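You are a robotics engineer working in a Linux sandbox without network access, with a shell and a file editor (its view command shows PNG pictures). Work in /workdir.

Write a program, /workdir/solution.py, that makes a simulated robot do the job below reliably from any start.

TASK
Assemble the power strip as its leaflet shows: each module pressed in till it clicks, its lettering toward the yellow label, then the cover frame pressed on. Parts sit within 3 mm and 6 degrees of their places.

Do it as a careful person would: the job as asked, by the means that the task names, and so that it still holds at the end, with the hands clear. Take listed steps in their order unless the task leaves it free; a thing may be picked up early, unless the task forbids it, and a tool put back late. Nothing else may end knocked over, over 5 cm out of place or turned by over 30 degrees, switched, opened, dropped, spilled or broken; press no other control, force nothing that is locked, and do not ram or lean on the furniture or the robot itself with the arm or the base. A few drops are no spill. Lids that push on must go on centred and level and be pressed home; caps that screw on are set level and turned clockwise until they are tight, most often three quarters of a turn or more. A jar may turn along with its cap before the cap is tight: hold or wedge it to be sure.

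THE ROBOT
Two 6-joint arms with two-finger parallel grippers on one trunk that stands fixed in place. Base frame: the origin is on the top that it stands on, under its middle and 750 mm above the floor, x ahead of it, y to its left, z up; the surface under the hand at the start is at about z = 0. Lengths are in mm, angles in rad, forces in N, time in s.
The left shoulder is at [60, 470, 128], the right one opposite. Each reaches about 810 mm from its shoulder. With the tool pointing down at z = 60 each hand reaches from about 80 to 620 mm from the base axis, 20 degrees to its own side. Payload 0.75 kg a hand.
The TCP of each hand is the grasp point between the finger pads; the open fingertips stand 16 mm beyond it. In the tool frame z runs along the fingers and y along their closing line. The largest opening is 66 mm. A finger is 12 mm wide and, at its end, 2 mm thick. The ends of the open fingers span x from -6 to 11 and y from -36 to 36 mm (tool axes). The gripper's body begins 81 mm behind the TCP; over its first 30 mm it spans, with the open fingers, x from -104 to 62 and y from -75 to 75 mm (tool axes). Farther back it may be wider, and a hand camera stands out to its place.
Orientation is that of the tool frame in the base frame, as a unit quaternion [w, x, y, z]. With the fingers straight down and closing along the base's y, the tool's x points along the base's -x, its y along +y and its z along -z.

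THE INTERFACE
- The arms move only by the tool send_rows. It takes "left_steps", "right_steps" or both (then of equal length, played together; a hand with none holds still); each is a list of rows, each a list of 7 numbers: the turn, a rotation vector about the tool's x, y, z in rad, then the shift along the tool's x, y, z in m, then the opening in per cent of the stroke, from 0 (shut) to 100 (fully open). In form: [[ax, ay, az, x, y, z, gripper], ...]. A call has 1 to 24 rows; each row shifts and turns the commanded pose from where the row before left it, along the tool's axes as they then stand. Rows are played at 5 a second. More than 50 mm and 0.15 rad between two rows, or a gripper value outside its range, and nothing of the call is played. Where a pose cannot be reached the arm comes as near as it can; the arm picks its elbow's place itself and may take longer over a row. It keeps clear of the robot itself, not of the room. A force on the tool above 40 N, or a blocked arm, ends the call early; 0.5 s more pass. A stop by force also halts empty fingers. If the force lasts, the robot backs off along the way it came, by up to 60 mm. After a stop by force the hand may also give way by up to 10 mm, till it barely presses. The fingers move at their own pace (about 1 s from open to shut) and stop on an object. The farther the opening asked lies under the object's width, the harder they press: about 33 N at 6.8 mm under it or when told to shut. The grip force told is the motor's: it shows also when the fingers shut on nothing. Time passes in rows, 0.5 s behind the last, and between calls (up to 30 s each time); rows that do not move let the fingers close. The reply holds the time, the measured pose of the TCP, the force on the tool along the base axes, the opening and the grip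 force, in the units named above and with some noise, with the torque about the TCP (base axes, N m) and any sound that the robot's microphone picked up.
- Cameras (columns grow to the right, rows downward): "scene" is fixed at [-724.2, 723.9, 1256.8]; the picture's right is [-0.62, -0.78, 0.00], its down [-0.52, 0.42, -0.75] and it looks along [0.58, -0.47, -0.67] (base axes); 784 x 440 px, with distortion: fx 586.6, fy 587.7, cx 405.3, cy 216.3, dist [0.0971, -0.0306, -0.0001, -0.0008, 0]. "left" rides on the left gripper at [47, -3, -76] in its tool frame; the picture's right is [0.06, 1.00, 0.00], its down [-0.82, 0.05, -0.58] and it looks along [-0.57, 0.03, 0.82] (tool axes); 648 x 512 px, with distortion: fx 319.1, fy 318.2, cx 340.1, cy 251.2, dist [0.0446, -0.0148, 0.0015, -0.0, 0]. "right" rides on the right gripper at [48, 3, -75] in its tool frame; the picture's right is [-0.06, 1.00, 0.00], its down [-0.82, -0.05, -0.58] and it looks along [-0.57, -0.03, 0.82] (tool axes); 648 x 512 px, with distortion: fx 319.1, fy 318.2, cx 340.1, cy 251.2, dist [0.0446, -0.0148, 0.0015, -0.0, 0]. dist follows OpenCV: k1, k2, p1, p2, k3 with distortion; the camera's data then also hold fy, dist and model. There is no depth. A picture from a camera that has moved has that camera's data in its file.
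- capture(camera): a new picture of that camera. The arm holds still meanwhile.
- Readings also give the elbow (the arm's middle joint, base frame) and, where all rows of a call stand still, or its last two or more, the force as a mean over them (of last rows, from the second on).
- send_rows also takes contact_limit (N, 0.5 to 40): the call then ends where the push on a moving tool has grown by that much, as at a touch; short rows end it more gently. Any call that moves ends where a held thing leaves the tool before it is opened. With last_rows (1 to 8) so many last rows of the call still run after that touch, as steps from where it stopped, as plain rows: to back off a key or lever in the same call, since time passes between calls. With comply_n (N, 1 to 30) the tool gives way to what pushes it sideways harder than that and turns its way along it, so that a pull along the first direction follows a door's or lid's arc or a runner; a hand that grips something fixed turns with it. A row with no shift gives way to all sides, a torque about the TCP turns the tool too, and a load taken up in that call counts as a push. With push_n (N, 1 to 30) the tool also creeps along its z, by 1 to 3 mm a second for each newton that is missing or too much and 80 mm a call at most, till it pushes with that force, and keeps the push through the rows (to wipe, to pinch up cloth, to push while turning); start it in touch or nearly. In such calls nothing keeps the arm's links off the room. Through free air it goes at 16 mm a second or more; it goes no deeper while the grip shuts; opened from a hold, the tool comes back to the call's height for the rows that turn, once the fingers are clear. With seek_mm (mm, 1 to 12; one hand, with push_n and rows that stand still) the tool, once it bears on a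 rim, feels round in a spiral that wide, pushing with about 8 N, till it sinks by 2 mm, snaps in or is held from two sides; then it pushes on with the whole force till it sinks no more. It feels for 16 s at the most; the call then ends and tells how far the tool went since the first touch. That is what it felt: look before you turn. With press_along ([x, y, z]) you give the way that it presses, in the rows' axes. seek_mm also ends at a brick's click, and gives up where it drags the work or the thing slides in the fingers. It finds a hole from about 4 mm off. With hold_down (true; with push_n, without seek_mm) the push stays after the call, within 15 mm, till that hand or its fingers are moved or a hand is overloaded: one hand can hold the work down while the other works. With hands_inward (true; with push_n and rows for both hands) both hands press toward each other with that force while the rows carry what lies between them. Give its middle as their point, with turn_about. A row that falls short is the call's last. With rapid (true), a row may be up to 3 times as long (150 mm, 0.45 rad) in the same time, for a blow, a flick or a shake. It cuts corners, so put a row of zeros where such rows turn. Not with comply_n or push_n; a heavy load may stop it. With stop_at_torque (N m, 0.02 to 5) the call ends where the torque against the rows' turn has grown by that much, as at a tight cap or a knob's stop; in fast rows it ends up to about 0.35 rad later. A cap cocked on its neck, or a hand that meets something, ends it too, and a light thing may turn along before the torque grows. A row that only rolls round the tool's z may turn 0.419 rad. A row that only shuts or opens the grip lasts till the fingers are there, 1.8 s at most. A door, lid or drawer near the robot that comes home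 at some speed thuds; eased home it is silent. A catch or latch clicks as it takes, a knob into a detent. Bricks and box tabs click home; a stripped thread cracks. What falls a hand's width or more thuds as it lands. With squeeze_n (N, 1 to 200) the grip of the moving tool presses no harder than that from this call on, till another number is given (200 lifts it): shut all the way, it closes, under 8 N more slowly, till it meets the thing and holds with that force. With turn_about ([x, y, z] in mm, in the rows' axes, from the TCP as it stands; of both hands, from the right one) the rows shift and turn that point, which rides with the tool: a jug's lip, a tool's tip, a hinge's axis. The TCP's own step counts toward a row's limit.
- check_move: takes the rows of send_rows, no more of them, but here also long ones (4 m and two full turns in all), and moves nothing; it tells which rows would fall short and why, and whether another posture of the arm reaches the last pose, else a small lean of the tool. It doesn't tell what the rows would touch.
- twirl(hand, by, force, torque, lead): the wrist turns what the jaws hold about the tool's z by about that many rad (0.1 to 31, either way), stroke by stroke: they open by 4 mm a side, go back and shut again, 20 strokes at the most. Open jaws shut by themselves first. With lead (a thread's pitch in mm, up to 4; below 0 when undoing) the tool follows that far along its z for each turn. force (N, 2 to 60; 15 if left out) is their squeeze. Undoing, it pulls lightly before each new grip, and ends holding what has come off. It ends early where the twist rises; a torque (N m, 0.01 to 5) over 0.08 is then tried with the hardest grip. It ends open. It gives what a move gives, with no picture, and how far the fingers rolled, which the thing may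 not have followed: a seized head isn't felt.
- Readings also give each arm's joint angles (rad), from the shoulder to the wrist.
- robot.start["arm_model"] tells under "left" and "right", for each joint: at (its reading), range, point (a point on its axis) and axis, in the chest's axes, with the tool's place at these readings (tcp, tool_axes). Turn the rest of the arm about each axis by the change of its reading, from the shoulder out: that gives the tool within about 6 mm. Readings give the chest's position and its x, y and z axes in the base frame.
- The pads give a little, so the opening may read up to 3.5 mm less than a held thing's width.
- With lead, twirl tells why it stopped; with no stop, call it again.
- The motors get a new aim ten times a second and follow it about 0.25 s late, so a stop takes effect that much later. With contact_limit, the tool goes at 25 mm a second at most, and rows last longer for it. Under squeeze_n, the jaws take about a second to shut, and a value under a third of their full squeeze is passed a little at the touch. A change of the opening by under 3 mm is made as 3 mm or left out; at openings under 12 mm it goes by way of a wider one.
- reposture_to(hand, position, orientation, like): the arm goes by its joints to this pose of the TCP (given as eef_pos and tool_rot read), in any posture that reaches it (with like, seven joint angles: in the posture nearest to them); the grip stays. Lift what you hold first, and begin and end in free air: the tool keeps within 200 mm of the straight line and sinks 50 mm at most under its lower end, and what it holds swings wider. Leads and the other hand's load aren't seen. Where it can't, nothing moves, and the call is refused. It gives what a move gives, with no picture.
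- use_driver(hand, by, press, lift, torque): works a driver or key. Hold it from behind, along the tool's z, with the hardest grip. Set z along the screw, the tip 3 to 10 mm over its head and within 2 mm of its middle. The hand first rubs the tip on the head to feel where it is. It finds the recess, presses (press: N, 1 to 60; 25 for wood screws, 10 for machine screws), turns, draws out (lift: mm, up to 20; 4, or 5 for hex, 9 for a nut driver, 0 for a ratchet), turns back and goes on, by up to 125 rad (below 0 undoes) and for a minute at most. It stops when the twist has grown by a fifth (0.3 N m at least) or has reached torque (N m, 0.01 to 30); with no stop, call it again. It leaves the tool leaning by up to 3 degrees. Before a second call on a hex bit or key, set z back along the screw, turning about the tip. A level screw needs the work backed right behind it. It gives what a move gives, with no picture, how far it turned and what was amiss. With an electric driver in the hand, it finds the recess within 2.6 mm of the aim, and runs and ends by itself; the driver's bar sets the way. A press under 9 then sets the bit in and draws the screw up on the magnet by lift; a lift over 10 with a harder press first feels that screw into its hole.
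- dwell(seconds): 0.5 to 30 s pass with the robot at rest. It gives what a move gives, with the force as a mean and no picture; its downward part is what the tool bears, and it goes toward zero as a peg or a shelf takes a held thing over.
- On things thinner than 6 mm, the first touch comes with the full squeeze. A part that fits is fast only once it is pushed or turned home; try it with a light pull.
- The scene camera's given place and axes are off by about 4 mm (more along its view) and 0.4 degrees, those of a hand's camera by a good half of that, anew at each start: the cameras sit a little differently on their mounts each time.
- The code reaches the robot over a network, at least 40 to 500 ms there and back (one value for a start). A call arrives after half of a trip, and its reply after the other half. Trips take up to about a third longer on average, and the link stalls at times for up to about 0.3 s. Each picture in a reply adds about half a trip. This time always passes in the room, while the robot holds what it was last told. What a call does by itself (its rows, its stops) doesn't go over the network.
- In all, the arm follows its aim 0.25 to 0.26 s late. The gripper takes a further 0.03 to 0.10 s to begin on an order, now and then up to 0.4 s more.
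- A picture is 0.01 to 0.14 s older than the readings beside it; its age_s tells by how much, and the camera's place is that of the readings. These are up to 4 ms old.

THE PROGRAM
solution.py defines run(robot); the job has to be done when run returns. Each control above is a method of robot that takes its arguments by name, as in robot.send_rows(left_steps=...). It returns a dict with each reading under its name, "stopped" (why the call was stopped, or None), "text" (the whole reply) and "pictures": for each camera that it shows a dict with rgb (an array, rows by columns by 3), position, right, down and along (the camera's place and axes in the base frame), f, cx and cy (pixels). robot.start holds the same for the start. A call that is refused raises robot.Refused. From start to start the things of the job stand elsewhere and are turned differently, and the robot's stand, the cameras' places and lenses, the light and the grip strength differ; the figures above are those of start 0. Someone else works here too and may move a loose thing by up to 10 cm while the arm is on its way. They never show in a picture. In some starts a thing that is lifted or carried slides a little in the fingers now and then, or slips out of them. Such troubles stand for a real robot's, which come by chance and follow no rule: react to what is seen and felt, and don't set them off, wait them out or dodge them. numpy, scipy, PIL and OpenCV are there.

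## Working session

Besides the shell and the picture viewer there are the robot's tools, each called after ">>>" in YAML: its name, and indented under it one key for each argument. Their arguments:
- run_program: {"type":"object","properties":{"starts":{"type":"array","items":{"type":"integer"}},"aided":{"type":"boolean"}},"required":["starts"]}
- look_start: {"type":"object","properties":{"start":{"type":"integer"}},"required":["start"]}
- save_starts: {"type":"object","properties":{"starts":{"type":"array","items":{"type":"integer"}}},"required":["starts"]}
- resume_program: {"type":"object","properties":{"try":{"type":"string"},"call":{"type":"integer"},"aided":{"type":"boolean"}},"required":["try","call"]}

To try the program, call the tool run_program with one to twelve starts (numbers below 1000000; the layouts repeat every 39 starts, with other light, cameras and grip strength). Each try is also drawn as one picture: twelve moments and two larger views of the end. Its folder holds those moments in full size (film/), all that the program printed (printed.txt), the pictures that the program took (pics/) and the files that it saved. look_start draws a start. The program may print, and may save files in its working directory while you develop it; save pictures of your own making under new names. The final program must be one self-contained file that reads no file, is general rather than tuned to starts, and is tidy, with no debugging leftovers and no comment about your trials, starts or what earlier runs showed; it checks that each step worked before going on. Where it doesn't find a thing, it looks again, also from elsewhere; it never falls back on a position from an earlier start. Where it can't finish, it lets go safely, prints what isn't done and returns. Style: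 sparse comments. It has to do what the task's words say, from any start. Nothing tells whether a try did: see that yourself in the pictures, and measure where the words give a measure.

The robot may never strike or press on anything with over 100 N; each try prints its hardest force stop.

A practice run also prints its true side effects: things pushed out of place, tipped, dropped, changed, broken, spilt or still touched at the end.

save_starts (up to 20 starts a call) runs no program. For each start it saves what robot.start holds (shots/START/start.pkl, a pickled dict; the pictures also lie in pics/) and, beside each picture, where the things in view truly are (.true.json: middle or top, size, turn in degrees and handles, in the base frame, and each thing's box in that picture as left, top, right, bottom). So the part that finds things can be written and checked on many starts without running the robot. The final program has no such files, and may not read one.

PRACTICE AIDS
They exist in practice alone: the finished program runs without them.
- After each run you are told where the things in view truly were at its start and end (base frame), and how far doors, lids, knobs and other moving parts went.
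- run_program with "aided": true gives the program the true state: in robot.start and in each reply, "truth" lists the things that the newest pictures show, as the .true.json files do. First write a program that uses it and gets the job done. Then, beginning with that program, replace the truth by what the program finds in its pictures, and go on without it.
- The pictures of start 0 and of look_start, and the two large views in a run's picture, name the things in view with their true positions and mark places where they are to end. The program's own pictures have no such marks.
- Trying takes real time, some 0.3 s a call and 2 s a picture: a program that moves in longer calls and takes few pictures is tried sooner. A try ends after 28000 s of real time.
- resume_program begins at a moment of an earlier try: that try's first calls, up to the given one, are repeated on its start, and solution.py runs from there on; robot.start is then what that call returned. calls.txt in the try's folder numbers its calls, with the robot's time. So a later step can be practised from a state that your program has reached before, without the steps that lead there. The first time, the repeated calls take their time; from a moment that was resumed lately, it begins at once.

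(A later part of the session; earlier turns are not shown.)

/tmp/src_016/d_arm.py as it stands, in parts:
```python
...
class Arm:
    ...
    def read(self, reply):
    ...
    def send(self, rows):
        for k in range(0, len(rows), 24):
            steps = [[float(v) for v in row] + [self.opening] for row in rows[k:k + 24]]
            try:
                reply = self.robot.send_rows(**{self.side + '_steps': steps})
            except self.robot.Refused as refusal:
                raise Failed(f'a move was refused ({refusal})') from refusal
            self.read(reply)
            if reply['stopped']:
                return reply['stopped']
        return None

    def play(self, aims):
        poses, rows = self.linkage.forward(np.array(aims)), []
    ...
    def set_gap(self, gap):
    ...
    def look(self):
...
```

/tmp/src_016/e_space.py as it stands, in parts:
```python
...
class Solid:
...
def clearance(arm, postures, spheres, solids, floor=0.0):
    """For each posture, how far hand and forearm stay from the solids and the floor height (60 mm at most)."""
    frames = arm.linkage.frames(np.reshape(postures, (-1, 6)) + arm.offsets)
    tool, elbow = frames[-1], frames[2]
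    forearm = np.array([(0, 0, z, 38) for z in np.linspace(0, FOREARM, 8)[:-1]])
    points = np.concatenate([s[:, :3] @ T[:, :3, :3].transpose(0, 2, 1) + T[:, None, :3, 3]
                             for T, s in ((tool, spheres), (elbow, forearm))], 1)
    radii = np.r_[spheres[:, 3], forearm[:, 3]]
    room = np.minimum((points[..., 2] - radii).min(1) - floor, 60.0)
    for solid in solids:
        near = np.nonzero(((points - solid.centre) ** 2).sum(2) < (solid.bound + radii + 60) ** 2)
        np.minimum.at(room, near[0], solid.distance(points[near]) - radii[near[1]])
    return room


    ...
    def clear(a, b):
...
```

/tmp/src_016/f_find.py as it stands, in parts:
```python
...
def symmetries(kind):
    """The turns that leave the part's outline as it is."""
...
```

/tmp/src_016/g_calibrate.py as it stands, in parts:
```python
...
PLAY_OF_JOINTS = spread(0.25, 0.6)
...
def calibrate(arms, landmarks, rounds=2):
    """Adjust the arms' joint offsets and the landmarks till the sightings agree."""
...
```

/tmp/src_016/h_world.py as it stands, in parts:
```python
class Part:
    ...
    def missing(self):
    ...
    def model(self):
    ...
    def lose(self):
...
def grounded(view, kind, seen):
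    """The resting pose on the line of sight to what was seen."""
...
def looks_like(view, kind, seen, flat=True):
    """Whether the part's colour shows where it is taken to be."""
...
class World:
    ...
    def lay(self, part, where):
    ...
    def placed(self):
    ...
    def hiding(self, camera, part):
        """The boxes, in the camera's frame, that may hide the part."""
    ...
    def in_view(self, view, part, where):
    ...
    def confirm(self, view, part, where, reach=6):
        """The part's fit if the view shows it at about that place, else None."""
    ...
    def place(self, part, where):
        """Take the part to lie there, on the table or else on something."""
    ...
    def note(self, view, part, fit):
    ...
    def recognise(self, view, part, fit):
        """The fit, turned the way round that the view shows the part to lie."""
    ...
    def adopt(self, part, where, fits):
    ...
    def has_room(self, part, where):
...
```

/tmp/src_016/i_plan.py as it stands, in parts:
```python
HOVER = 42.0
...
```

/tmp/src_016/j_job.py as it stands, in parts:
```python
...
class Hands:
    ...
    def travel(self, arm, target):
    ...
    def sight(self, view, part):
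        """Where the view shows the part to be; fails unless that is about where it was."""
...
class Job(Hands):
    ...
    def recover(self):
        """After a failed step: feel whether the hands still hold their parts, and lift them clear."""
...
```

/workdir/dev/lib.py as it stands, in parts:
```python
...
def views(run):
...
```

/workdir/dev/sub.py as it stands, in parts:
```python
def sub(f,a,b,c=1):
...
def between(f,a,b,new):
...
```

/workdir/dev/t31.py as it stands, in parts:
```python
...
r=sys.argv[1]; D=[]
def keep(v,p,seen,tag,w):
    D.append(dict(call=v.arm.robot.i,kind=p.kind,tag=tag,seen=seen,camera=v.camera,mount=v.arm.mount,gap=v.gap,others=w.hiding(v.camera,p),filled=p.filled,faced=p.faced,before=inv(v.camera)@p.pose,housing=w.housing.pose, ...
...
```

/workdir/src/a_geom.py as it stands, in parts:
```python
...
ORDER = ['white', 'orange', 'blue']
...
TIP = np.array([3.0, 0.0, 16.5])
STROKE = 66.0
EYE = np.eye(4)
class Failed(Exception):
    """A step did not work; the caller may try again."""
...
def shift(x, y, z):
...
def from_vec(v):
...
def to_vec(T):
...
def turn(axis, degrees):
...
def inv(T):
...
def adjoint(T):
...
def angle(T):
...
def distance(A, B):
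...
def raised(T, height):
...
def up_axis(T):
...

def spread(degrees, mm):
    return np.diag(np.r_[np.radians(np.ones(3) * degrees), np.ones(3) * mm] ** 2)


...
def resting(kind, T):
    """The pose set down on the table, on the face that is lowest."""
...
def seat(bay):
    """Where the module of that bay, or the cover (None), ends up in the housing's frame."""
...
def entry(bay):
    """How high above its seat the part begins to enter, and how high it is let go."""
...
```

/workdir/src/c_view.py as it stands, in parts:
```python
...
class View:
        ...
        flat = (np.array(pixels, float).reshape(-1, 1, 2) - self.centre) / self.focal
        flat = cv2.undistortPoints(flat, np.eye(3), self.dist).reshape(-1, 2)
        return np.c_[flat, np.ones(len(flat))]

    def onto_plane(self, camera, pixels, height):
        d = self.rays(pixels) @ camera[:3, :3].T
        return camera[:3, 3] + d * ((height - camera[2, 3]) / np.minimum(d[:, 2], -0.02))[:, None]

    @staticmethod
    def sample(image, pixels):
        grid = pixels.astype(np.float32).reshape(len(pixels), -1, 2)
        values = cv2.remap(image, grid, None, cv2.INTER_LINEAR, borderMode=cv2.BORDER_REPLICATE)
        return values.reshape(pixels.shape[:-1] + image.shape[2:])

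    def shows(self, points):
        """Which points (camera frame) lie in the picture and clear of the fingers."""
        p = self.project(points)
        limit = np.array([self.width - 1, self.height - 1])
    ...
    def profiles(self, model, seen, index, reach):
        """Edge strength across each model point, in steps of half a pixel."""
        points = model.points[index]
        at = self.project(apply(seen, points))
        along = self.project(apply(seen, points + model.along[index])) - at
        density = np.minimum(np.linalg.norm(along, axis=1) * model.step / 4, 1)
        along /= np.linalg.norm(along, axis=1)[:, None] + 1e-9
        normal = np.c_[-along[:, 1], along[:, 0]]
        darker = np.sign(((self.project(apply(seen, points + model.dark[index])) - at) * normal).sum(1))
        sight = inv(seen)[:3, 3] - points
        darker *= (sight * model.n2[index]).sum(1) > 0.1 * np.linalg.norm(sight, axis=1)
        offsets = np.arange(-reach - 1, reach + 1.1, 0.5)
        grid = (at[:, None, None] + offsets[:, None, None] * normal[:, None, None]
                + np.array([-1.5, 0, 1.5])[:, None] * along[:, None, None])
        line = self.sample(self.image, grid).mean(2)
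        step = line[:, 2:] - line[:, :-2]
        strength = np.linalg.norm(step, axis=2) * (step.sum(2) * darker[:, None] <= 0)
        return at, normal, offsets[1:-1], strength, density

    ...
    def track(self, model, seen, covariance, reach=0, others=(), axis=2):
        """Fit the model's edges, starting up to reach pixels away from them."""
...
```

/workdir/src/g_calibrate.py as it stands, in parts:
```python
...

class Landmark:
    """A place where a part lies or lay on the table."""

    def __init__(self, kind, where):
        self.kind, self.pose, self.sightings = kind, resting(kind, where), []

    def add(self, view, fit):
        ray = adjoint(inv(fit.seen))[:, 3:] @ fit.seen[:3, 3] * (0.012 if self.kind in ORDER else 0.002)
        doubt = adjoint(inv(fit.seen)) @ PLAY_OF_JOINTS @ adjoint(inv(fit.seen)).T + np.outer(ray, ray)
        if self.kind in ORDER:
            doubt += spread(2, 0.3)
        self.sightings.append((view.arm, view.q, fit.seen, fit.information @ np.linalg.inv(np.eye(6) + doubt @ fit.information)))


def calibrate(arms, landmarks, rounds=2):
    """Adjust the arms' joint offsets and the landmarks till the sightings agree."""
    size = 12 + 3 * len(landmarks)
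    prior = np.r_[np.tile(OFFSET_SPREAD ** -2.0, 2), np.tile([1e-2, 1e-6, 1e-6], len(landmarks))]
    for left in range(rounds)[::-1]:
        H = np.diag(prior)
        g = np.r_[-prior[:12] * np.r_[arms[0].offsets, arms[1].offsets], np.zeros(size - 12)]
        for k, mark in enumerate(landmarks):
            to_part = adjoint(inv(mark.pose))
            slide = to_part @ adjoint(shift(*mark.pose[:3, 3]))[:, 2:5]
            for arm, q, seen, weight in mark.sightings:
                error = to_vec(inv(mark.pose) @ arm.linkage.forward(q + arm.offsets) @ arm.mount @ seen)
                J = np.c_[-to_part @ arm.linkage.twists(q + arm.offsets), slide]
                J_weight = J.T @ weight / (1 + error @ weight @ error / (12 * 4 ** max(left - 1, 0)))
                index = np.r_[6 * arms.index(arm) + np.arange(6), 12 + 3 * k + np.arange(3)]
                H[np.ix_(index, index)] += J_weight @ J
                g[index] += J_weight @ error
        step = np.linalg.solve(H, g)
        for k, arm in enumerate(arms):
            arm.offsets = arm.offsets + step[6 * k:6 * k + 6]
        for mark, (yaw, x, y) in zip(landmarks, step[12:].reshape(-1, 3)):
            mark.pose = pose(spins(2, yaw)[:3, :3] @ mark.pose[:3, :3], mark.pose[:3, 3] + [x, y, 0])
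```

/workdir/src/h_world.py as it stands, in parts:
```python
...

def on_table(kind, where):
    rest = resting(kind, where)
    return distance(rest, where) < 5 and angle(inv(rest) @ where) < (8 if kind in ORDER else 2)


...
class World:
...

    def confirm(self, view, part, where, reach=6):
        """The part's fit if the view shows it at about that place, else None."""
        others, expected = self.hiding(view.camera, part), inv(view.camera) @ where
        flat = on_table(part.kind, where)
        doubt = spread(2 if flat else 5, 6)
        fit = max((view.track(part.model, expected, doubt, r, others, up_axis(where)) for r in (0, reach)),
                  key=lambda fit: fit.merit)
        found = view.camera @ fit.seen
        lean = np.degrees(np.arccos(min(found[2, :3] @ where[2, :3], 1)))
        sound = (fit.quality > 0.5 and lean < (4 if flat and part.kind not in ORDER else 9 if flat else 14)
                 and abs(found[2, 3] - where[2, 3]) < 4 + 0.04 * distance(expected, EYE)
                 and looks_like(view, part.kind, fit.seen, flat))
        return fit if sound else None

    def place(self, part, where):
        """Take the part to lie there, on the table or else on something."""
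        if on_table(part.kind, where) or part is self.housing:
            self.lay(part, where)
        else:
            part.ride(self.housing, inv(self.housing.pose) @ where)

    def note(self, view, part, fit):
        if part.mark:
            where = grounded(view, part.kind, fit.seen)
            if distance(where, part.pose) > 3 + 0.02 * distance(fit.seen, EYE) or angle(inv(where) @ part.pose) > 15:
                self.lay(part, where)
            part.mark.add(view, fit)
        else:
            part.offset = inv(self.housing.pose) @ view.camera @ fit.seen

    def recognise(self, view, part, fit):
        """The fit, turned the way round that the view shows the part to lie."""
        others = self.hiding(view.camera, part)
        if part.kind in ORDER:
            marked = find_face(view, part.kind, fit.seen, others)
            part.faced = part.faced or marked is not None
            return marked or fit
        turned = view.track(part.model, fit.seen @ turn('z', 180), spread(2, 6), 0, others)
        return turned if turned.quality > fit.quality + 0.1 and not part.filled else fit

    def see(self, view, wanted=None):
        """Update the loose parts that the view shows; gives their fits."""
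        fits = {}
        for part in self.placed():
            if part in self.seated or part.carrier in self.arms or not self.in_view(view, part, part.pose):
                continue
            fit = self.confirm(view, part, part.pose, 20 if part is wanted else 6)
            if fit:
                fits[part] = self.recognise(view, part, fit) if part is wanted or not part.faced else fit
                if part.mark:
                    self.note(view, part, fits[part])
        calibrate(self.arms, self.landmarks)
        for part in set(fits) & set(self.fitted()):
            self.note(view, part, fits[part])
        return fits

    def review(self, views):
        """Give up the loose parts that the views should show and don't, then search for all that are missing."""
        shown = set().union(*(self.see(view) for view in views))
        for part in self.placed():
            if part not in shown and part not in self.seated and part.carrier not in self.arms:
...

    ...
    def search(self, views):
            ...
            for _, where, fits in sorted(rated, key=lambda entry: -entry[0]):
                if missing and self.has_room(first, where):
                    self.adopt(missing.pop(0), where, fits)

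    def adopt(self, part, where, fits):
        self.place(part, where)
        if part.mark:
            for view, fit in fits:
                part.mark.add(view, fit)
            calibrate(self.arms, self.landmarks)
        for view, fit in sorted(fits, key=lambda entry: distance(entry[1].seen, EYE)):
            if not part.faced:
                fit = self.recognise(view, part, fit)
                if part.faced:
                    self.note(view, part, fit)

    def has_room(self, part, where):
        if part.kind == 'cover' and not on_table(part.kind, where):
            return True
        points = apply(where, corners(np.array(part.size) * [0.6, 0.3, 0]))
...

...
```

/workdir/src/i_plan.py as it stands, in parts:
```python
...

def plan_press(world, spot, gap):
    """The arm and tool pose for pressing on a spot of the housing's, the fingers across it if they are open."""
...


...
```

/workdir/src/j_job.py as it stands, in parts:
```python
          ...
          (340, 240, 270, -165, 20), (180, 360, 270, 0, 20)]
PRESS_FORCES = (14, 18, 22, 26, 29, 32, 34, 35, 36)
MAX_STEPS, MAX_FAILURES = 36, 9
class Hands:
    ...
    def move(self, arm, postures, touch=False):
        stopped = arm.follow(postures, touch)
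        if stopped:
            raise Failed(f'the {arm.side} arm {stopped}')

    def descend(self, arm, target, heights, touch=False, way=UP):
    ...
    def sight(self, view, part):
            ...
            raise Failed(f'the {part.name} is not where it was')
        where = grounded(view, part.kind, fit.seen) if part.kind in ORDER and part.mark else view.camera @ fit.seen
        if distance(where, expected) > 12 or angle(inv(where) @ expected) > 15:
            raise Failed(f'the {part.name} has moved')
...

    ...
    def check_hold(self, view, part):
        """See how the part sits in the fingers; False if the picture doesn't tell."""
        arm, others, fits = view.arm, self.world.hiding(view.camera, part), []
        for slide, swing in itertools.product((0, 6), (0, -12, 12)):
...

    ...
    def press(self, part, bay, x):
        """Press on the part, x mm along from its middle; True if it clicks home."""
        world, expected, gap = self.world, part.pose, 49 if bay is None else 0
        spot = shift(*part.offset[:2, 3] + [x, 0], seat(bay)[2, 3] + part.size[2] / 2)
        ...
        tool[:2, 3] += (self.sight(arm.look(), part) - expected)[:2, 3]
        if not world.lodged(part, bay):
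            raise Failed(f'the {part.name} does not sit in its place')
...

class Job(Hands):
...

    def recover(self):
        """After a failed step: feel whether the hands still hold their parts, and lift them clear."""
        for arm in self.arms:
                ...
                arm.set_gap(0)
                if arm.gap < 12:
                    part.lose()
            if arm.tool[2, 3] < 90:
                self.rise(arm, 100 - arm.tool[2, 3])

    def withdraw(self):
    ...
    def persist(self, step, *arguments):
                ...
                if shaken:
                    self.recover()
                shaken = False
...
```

```bash
cd /workdir; cat > /tmp/e3.py <<'EOF'
exec(open('/workdir/dev/sub.py').read())
J='j_job.py'; H='h_world.py'; P='i_plan.py'; F='f_find.py'; E='e_space.py'; D='d_arm.py'; A='a_geom.py'; G='g_calibrate.py'; C='c_view.py'
sub(A,'''def spread(degrees, mm):
    return np.diag(np.r_[np.radians(np.ones(3) * degrees), np.ones(3) * mm] ** 2)
''','''def spread(degrees, mm, T=EYE):
    """The covariance of the pose T, given along the axes that T is expressed in."""
    A = np.kron(np.eye(2), T[:3, :3])
    return A.T @ np.diag(np.r_[np.radians(np.ones(3) * degrees), np.ones(3) * mm] ** 2) @ A
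''')
sub(C,"        density = np.minimum(np.linalg.norm(along, axis=1) * model.step / 4, 1)\n","        density = np.minimum(np.linalg.norm(along, axis=1) * model.step / 4, 1) * np.where(model.fold[index], 0.3, 1)\n")
between(G,"class Landmark","def calibrate",'''def weigh(kind, fit):
    """A fit's information, lessened by the play of the joints and by doubt about its distance."""
    A = adjoint(inv(fit.seen))
    ray = A[:, 3:] @ fit.seen[:3, 3] * (0.012 if kind in ORDER else 0.002)
    doubt = A @ PLAY_OF_JOINTS @ A.T + np.outer(ray, ray) + spread(2, 0.3) * (kind in ORDER)
    return fit.information @ np.linalg.inv(np.eye(6) + doubt @ fit.information)


def fuse(kind, where, fits):
    """The pose near that one which agrees best with the fits from several views."""
    weights = [weigh(kind, fit) for _, fit in fits]
    pull = sum(weight @ to_vec(inv(where) @ view.camera @ fit.seen) for weight, (view, fit) in zip(weights, fits))
    return where @ from_vec(np.linalg.solve(sum(weights) + np.linalg.inv(spread(20, 30)), pull))


class Landmark:
    """A place where a part lies or lay on the table."""

    def __init__(self, kind, where):
        self.kind, self.pose, self.sightings = kind, resting(kind, where), []

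    def add(self, view, fit):
        self.sightings.append((view.arm, view.q, fit.seen, weigh(self.kind, fit)))


''')
between(H,"    def confirm(self","    def place(self",'''    def confirm(self, view, part, where, reach=6):
        """The part's fit if the view shows it at about that place, else None."""
        others, expected = self.hiding(view.camera, part), inv(view.camera) @ where
        flat = on_table(part.kind, where)
        doubt = spread((0.8, 0.8, 3), (6, 6, 2.5), where) if flat else spread(4, 4)
        fits = [view.track(part.model, expected, doubt, r, others, up_axis(where)) for r in (0, reach)]
        if part.kind not in ORDER and reach > 6 and max(fit.quality for fit in fits) < 0.75:
            # The bays look alike, so a poor fit may be a bay off.
            fits += [view.track(part.model, expected @ shift(x, 0, 0), doubt, reach, others) for x in (-46, -23, 23, 46)]
        fit = max(fits, key=lambda fit: fit.merit)
        found = view.camera @ fit.seen
        lean = np.degrees(np.arccos(min(found[2, :3] @ where[2, :3], 1)))
        sound = (fit.quality > 0.5 and fit.count > 30 and lean < (14 if not flat else 9 if part.kind in ORDER else 4)
                 and abs(found[2, 3] - where[2, 3]) < 4 + 0.04 * distance(expected, EYE)
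                 and looks_like(view, part.kind, fit.seen, flat))
        return fit if sound else None

''')
between(H,"    def note(self","    def recognise",'''    def note(self, view, part, fit, closely=False):
        """Take in a sighting. One from close by that disagrees tells that the part was nudged."""
        where = located(view, part, fit)
        if not part.mark:
            part.offset = inv(self.housing.pose) @ where
            return
        nudged = closely and distance(where, part.pose) > (5.5 if part.kind in ORDER else 2.5)
        if nudged or angle(inv(where) @ part.pose) > 15:
            self.lay(part, where)
        part.mark.add(view, fit)

''')
between(H,"        fits = {}\n        for part in self.placed():","    def review",'''        fits = {}
        for part in self.placed():
            if part in self.seated or part.carrier in self.arms:
                continue
            if part is wanted or self.in_view(view, part, part.pose):
                fit = self.confirm(view, part, part.pose, 20 if part is wanted else 6)
                if fit:
                    fits[part] = self.recognise(view, part, fit) if part is wanted or not part.faced else fit
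        for part in [part for part in fits if part.mark]:
            self.note(view, part, fits[part], wanted is not None and part in (wanted, wanted.carrier))
        calibrate(self.arms, self.landmarks)
        if wanted in fits and not wanted.mark:
            self.note(view, wanted, fits[wanted])
        return fits

''')
sub(H,"fits[part] = self.recognise(view, part, fit) if part is wanted or not part.faced else fit","check = part is wanted or (part.mark and not part.faced)\n                    fits[part] = self.recognise(view, part, fit) if check else fit")
sub(H,"def on_table(",'''def located(view, part, fit):
    return grounded(view, part.kind, fit.seen) if part.kind in ORDER and part.mark else view.camera @ fit.seen


def on_table(''')
sub(H,"if missing and self.has_room(first, where):","if missing and self.has_room(missing[0], where):")
between(H,"    def adopt(self","    def has_room",'''    def adopt(self, part, where, fits):
        if not on_table(part.kind, where):
            where = fuse(part.kind, where, fits)
        self.place(part, where)
        if part.mark:
            for view, fit in fits:
                part.mark.add(view, fit)
            calibrate(self.arms, self.landmarks)
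        for view, fit in sorted(fits, key=lambda entry: distance(entry[1].seen, EYE)):
            if not part.faced:
                seen = inv(fit.seen) @ self.recognise(view, part, fit).seen
                if part.faced:
                    self.place(part, part.pose @ min(symmetries(part.kind), key=lambda way: angle(inv(way) @ seen)))

''')
sub(J,"        where = grounded(view, part.kind, fit.seen) if part.kind in ORDER and part.mark else view.camera @ fit.seen\n","        where = located(view, part, fit)\n")
between(J,"        arm, others, fits = view.arm","    @staticmethod\n    def release",'''        arm, others, down = view.arm, self.world.hiding(view.camera, part), -view.arm.tool[2, :3]

        def best(swings, reaches, degrees):
            doubt = spread((0.7, degrees, 0.7), (2, 0.5, 2), part.offset)
            starts = [inv(arm.mount) @ shift(*TIP + down * slide) @ turn('y', swing) @ shift(*-TIP) @ part.offset
                      for slide in (0, 3, 6, 10) for swing in swings]
            fits = [view.track(part.model, seen, doubt, reach, others) for seen in starts for reach in reaches]
            return max(fits, key=lambda fit: fit.quality - 0.01 * distance(arm.mount @ fit.seen, part.offset))

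        fit = best([0], (0, 8), 0.5)
        if fit.quality < 0.6:
            turned = best(range(-24, 25, 8), [14], 4)
            fit = turned if turned.quality > fit.quality + 0.15 else fit
        if fit.quality < 0.45:
            return False
        seen = inv(fit.seen) @ self.world.recognise(view, part, fit).seen
        part.offset = arm.mount @ fit.seen @ min(symmetries(part.kind), key=lambda way: angle(inv(way) @ seen))
        return True

''')
between(J,"        world, expected, gap = self.world","        if not world.lodged",'''        world, gap = self.world, 49 if bay is None else 0
        spot = world.housing.pose @ pressing_spot(part, bay, x)
        arm, tool = plan_press(world, spot, gap)
        arm.set_gap(STROKE)
        self.travel(arm, raised(tool, HOVER))
        self.sight(arm.look(), part)
        tool = world.housing.pose @ pressing_spot(part, bay, x) @ inv(spot) @ tool
''')
sub(P,"def plan_press(",'''def pressing_spot(part, bay, x):
    """In the housing's frame: x along from the part's middle, a little toward its higher side, as low as when home."""
    reach = 0 if bay is None else np.array(part.size[:2]) / 2 - 8
    aside = np.clip(-100 * part.offset[:2, 2], -reach, reach) + [x, 0]
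    return shift(*part.offset[:2, 3] + aside, seat(bay)[2, 3] + part.size[2] / 2)


def plan_press(''')
sub(J,"PRESS_FORCES = (14, 18, 22, 26, 29, 32, 34, 35, 36)","PRESS_FORCES = (14, 18, 22, 26, 29, 32, 34, 36, 38, 42, 46)")
sub(J,'''        if stopped:
            raise Failed(f'the {arm.side} arm {stopped}')''','''        if stopped:
            arm.trouble.append(postures[-1])
            raise Failed(f'the {arm.side} arm {stopped}')''')
sub(D,'''            if reply['stopped']:
                return reply['stopped']
''','''            if reply['stopped']:
                return reply['stopped']
            if 'out of reach' in reply['text']:
                return 'fell short'
''')
sub(E,'''    for solid in solids:
        near =''','''    # The controller keeps the ends of the gripper's rail well off the shoulder.
    rail = tool[:, :2] @ np.array([(0, y, -96, 1) for y in (-75, 75)]).T - arm.linkage.shoulder[:2, None]
    room = np.minimum(room, np.linalg.norm(rail, axis=1).min(1) - 102)
    for solid in solids:
        near =''')
sub(J,'''    def recover(self):
        """After a failed step: feel whether the hands still hold their parts, and lift them clear."""''','''    def recover(self, doubt):
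        """After a failed step: feel whether the hands still hold their parts, and lift them clear.

        With doubt, a hand that cannot get its part in has the housing looked for anew.
        """''')
sub(J,'''                if arm.gap < 12:
                    part.lose()
''','''                if arm.gap < 12:
                    part.lose()
                elif doubt:
                    self.world.housing.lose()
''')
sub(J,"self.recover()","self.recover(len(failures) % 3 == 0)")
EOF
python /tmp/e3.py; sed -i 's/def keep(v,p,seen,tag,w)/def keep(v,p,seen,tag,w)/' dev/t31.py; grep -n "min(symmetries" src/*.py
```

```text
src/h_world.py:286:                    self.place(part, part.pose @ min(symmetries(part.kind), key=lambda way: angle(inv(way) @ seen)))
src/j_job.py:188:        part.offset = arm.mount @ fit.seen @ min(symmetries(part.kind), key=lambda way: angle(inv(way) @ seen))
```

```bash
cd /workdir && cat build.sh && wc -l src/*
```

```text
#!/bin/bash
# build.sh [dev files...]: concatenates src/ (and the given dev files) into solution.py
cd /workdir
python - "$@" <<'P'
import glob,sys
parts=[open(f).read().strip('\n') for f in sorted(glob.glob('src/[a-z]_*.py'))+sys.argv[1:]]
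open('solution.py','w').write('\n\n\n'.join(parts)+'\n')
P
python -m py_compile solution.py && wc -l solution.py
  147 src/a_geom.py
  119 src/b_model.py
  188 src/c_view.py
  156 src/d_arm.py
  109 src/e_space.py
  215 src/f_find.py
   63 src/g_calibrate.py
  316 src/h_world.py
  181 src/i_plan.py
  376 src/j_job.py
 1870 total
```

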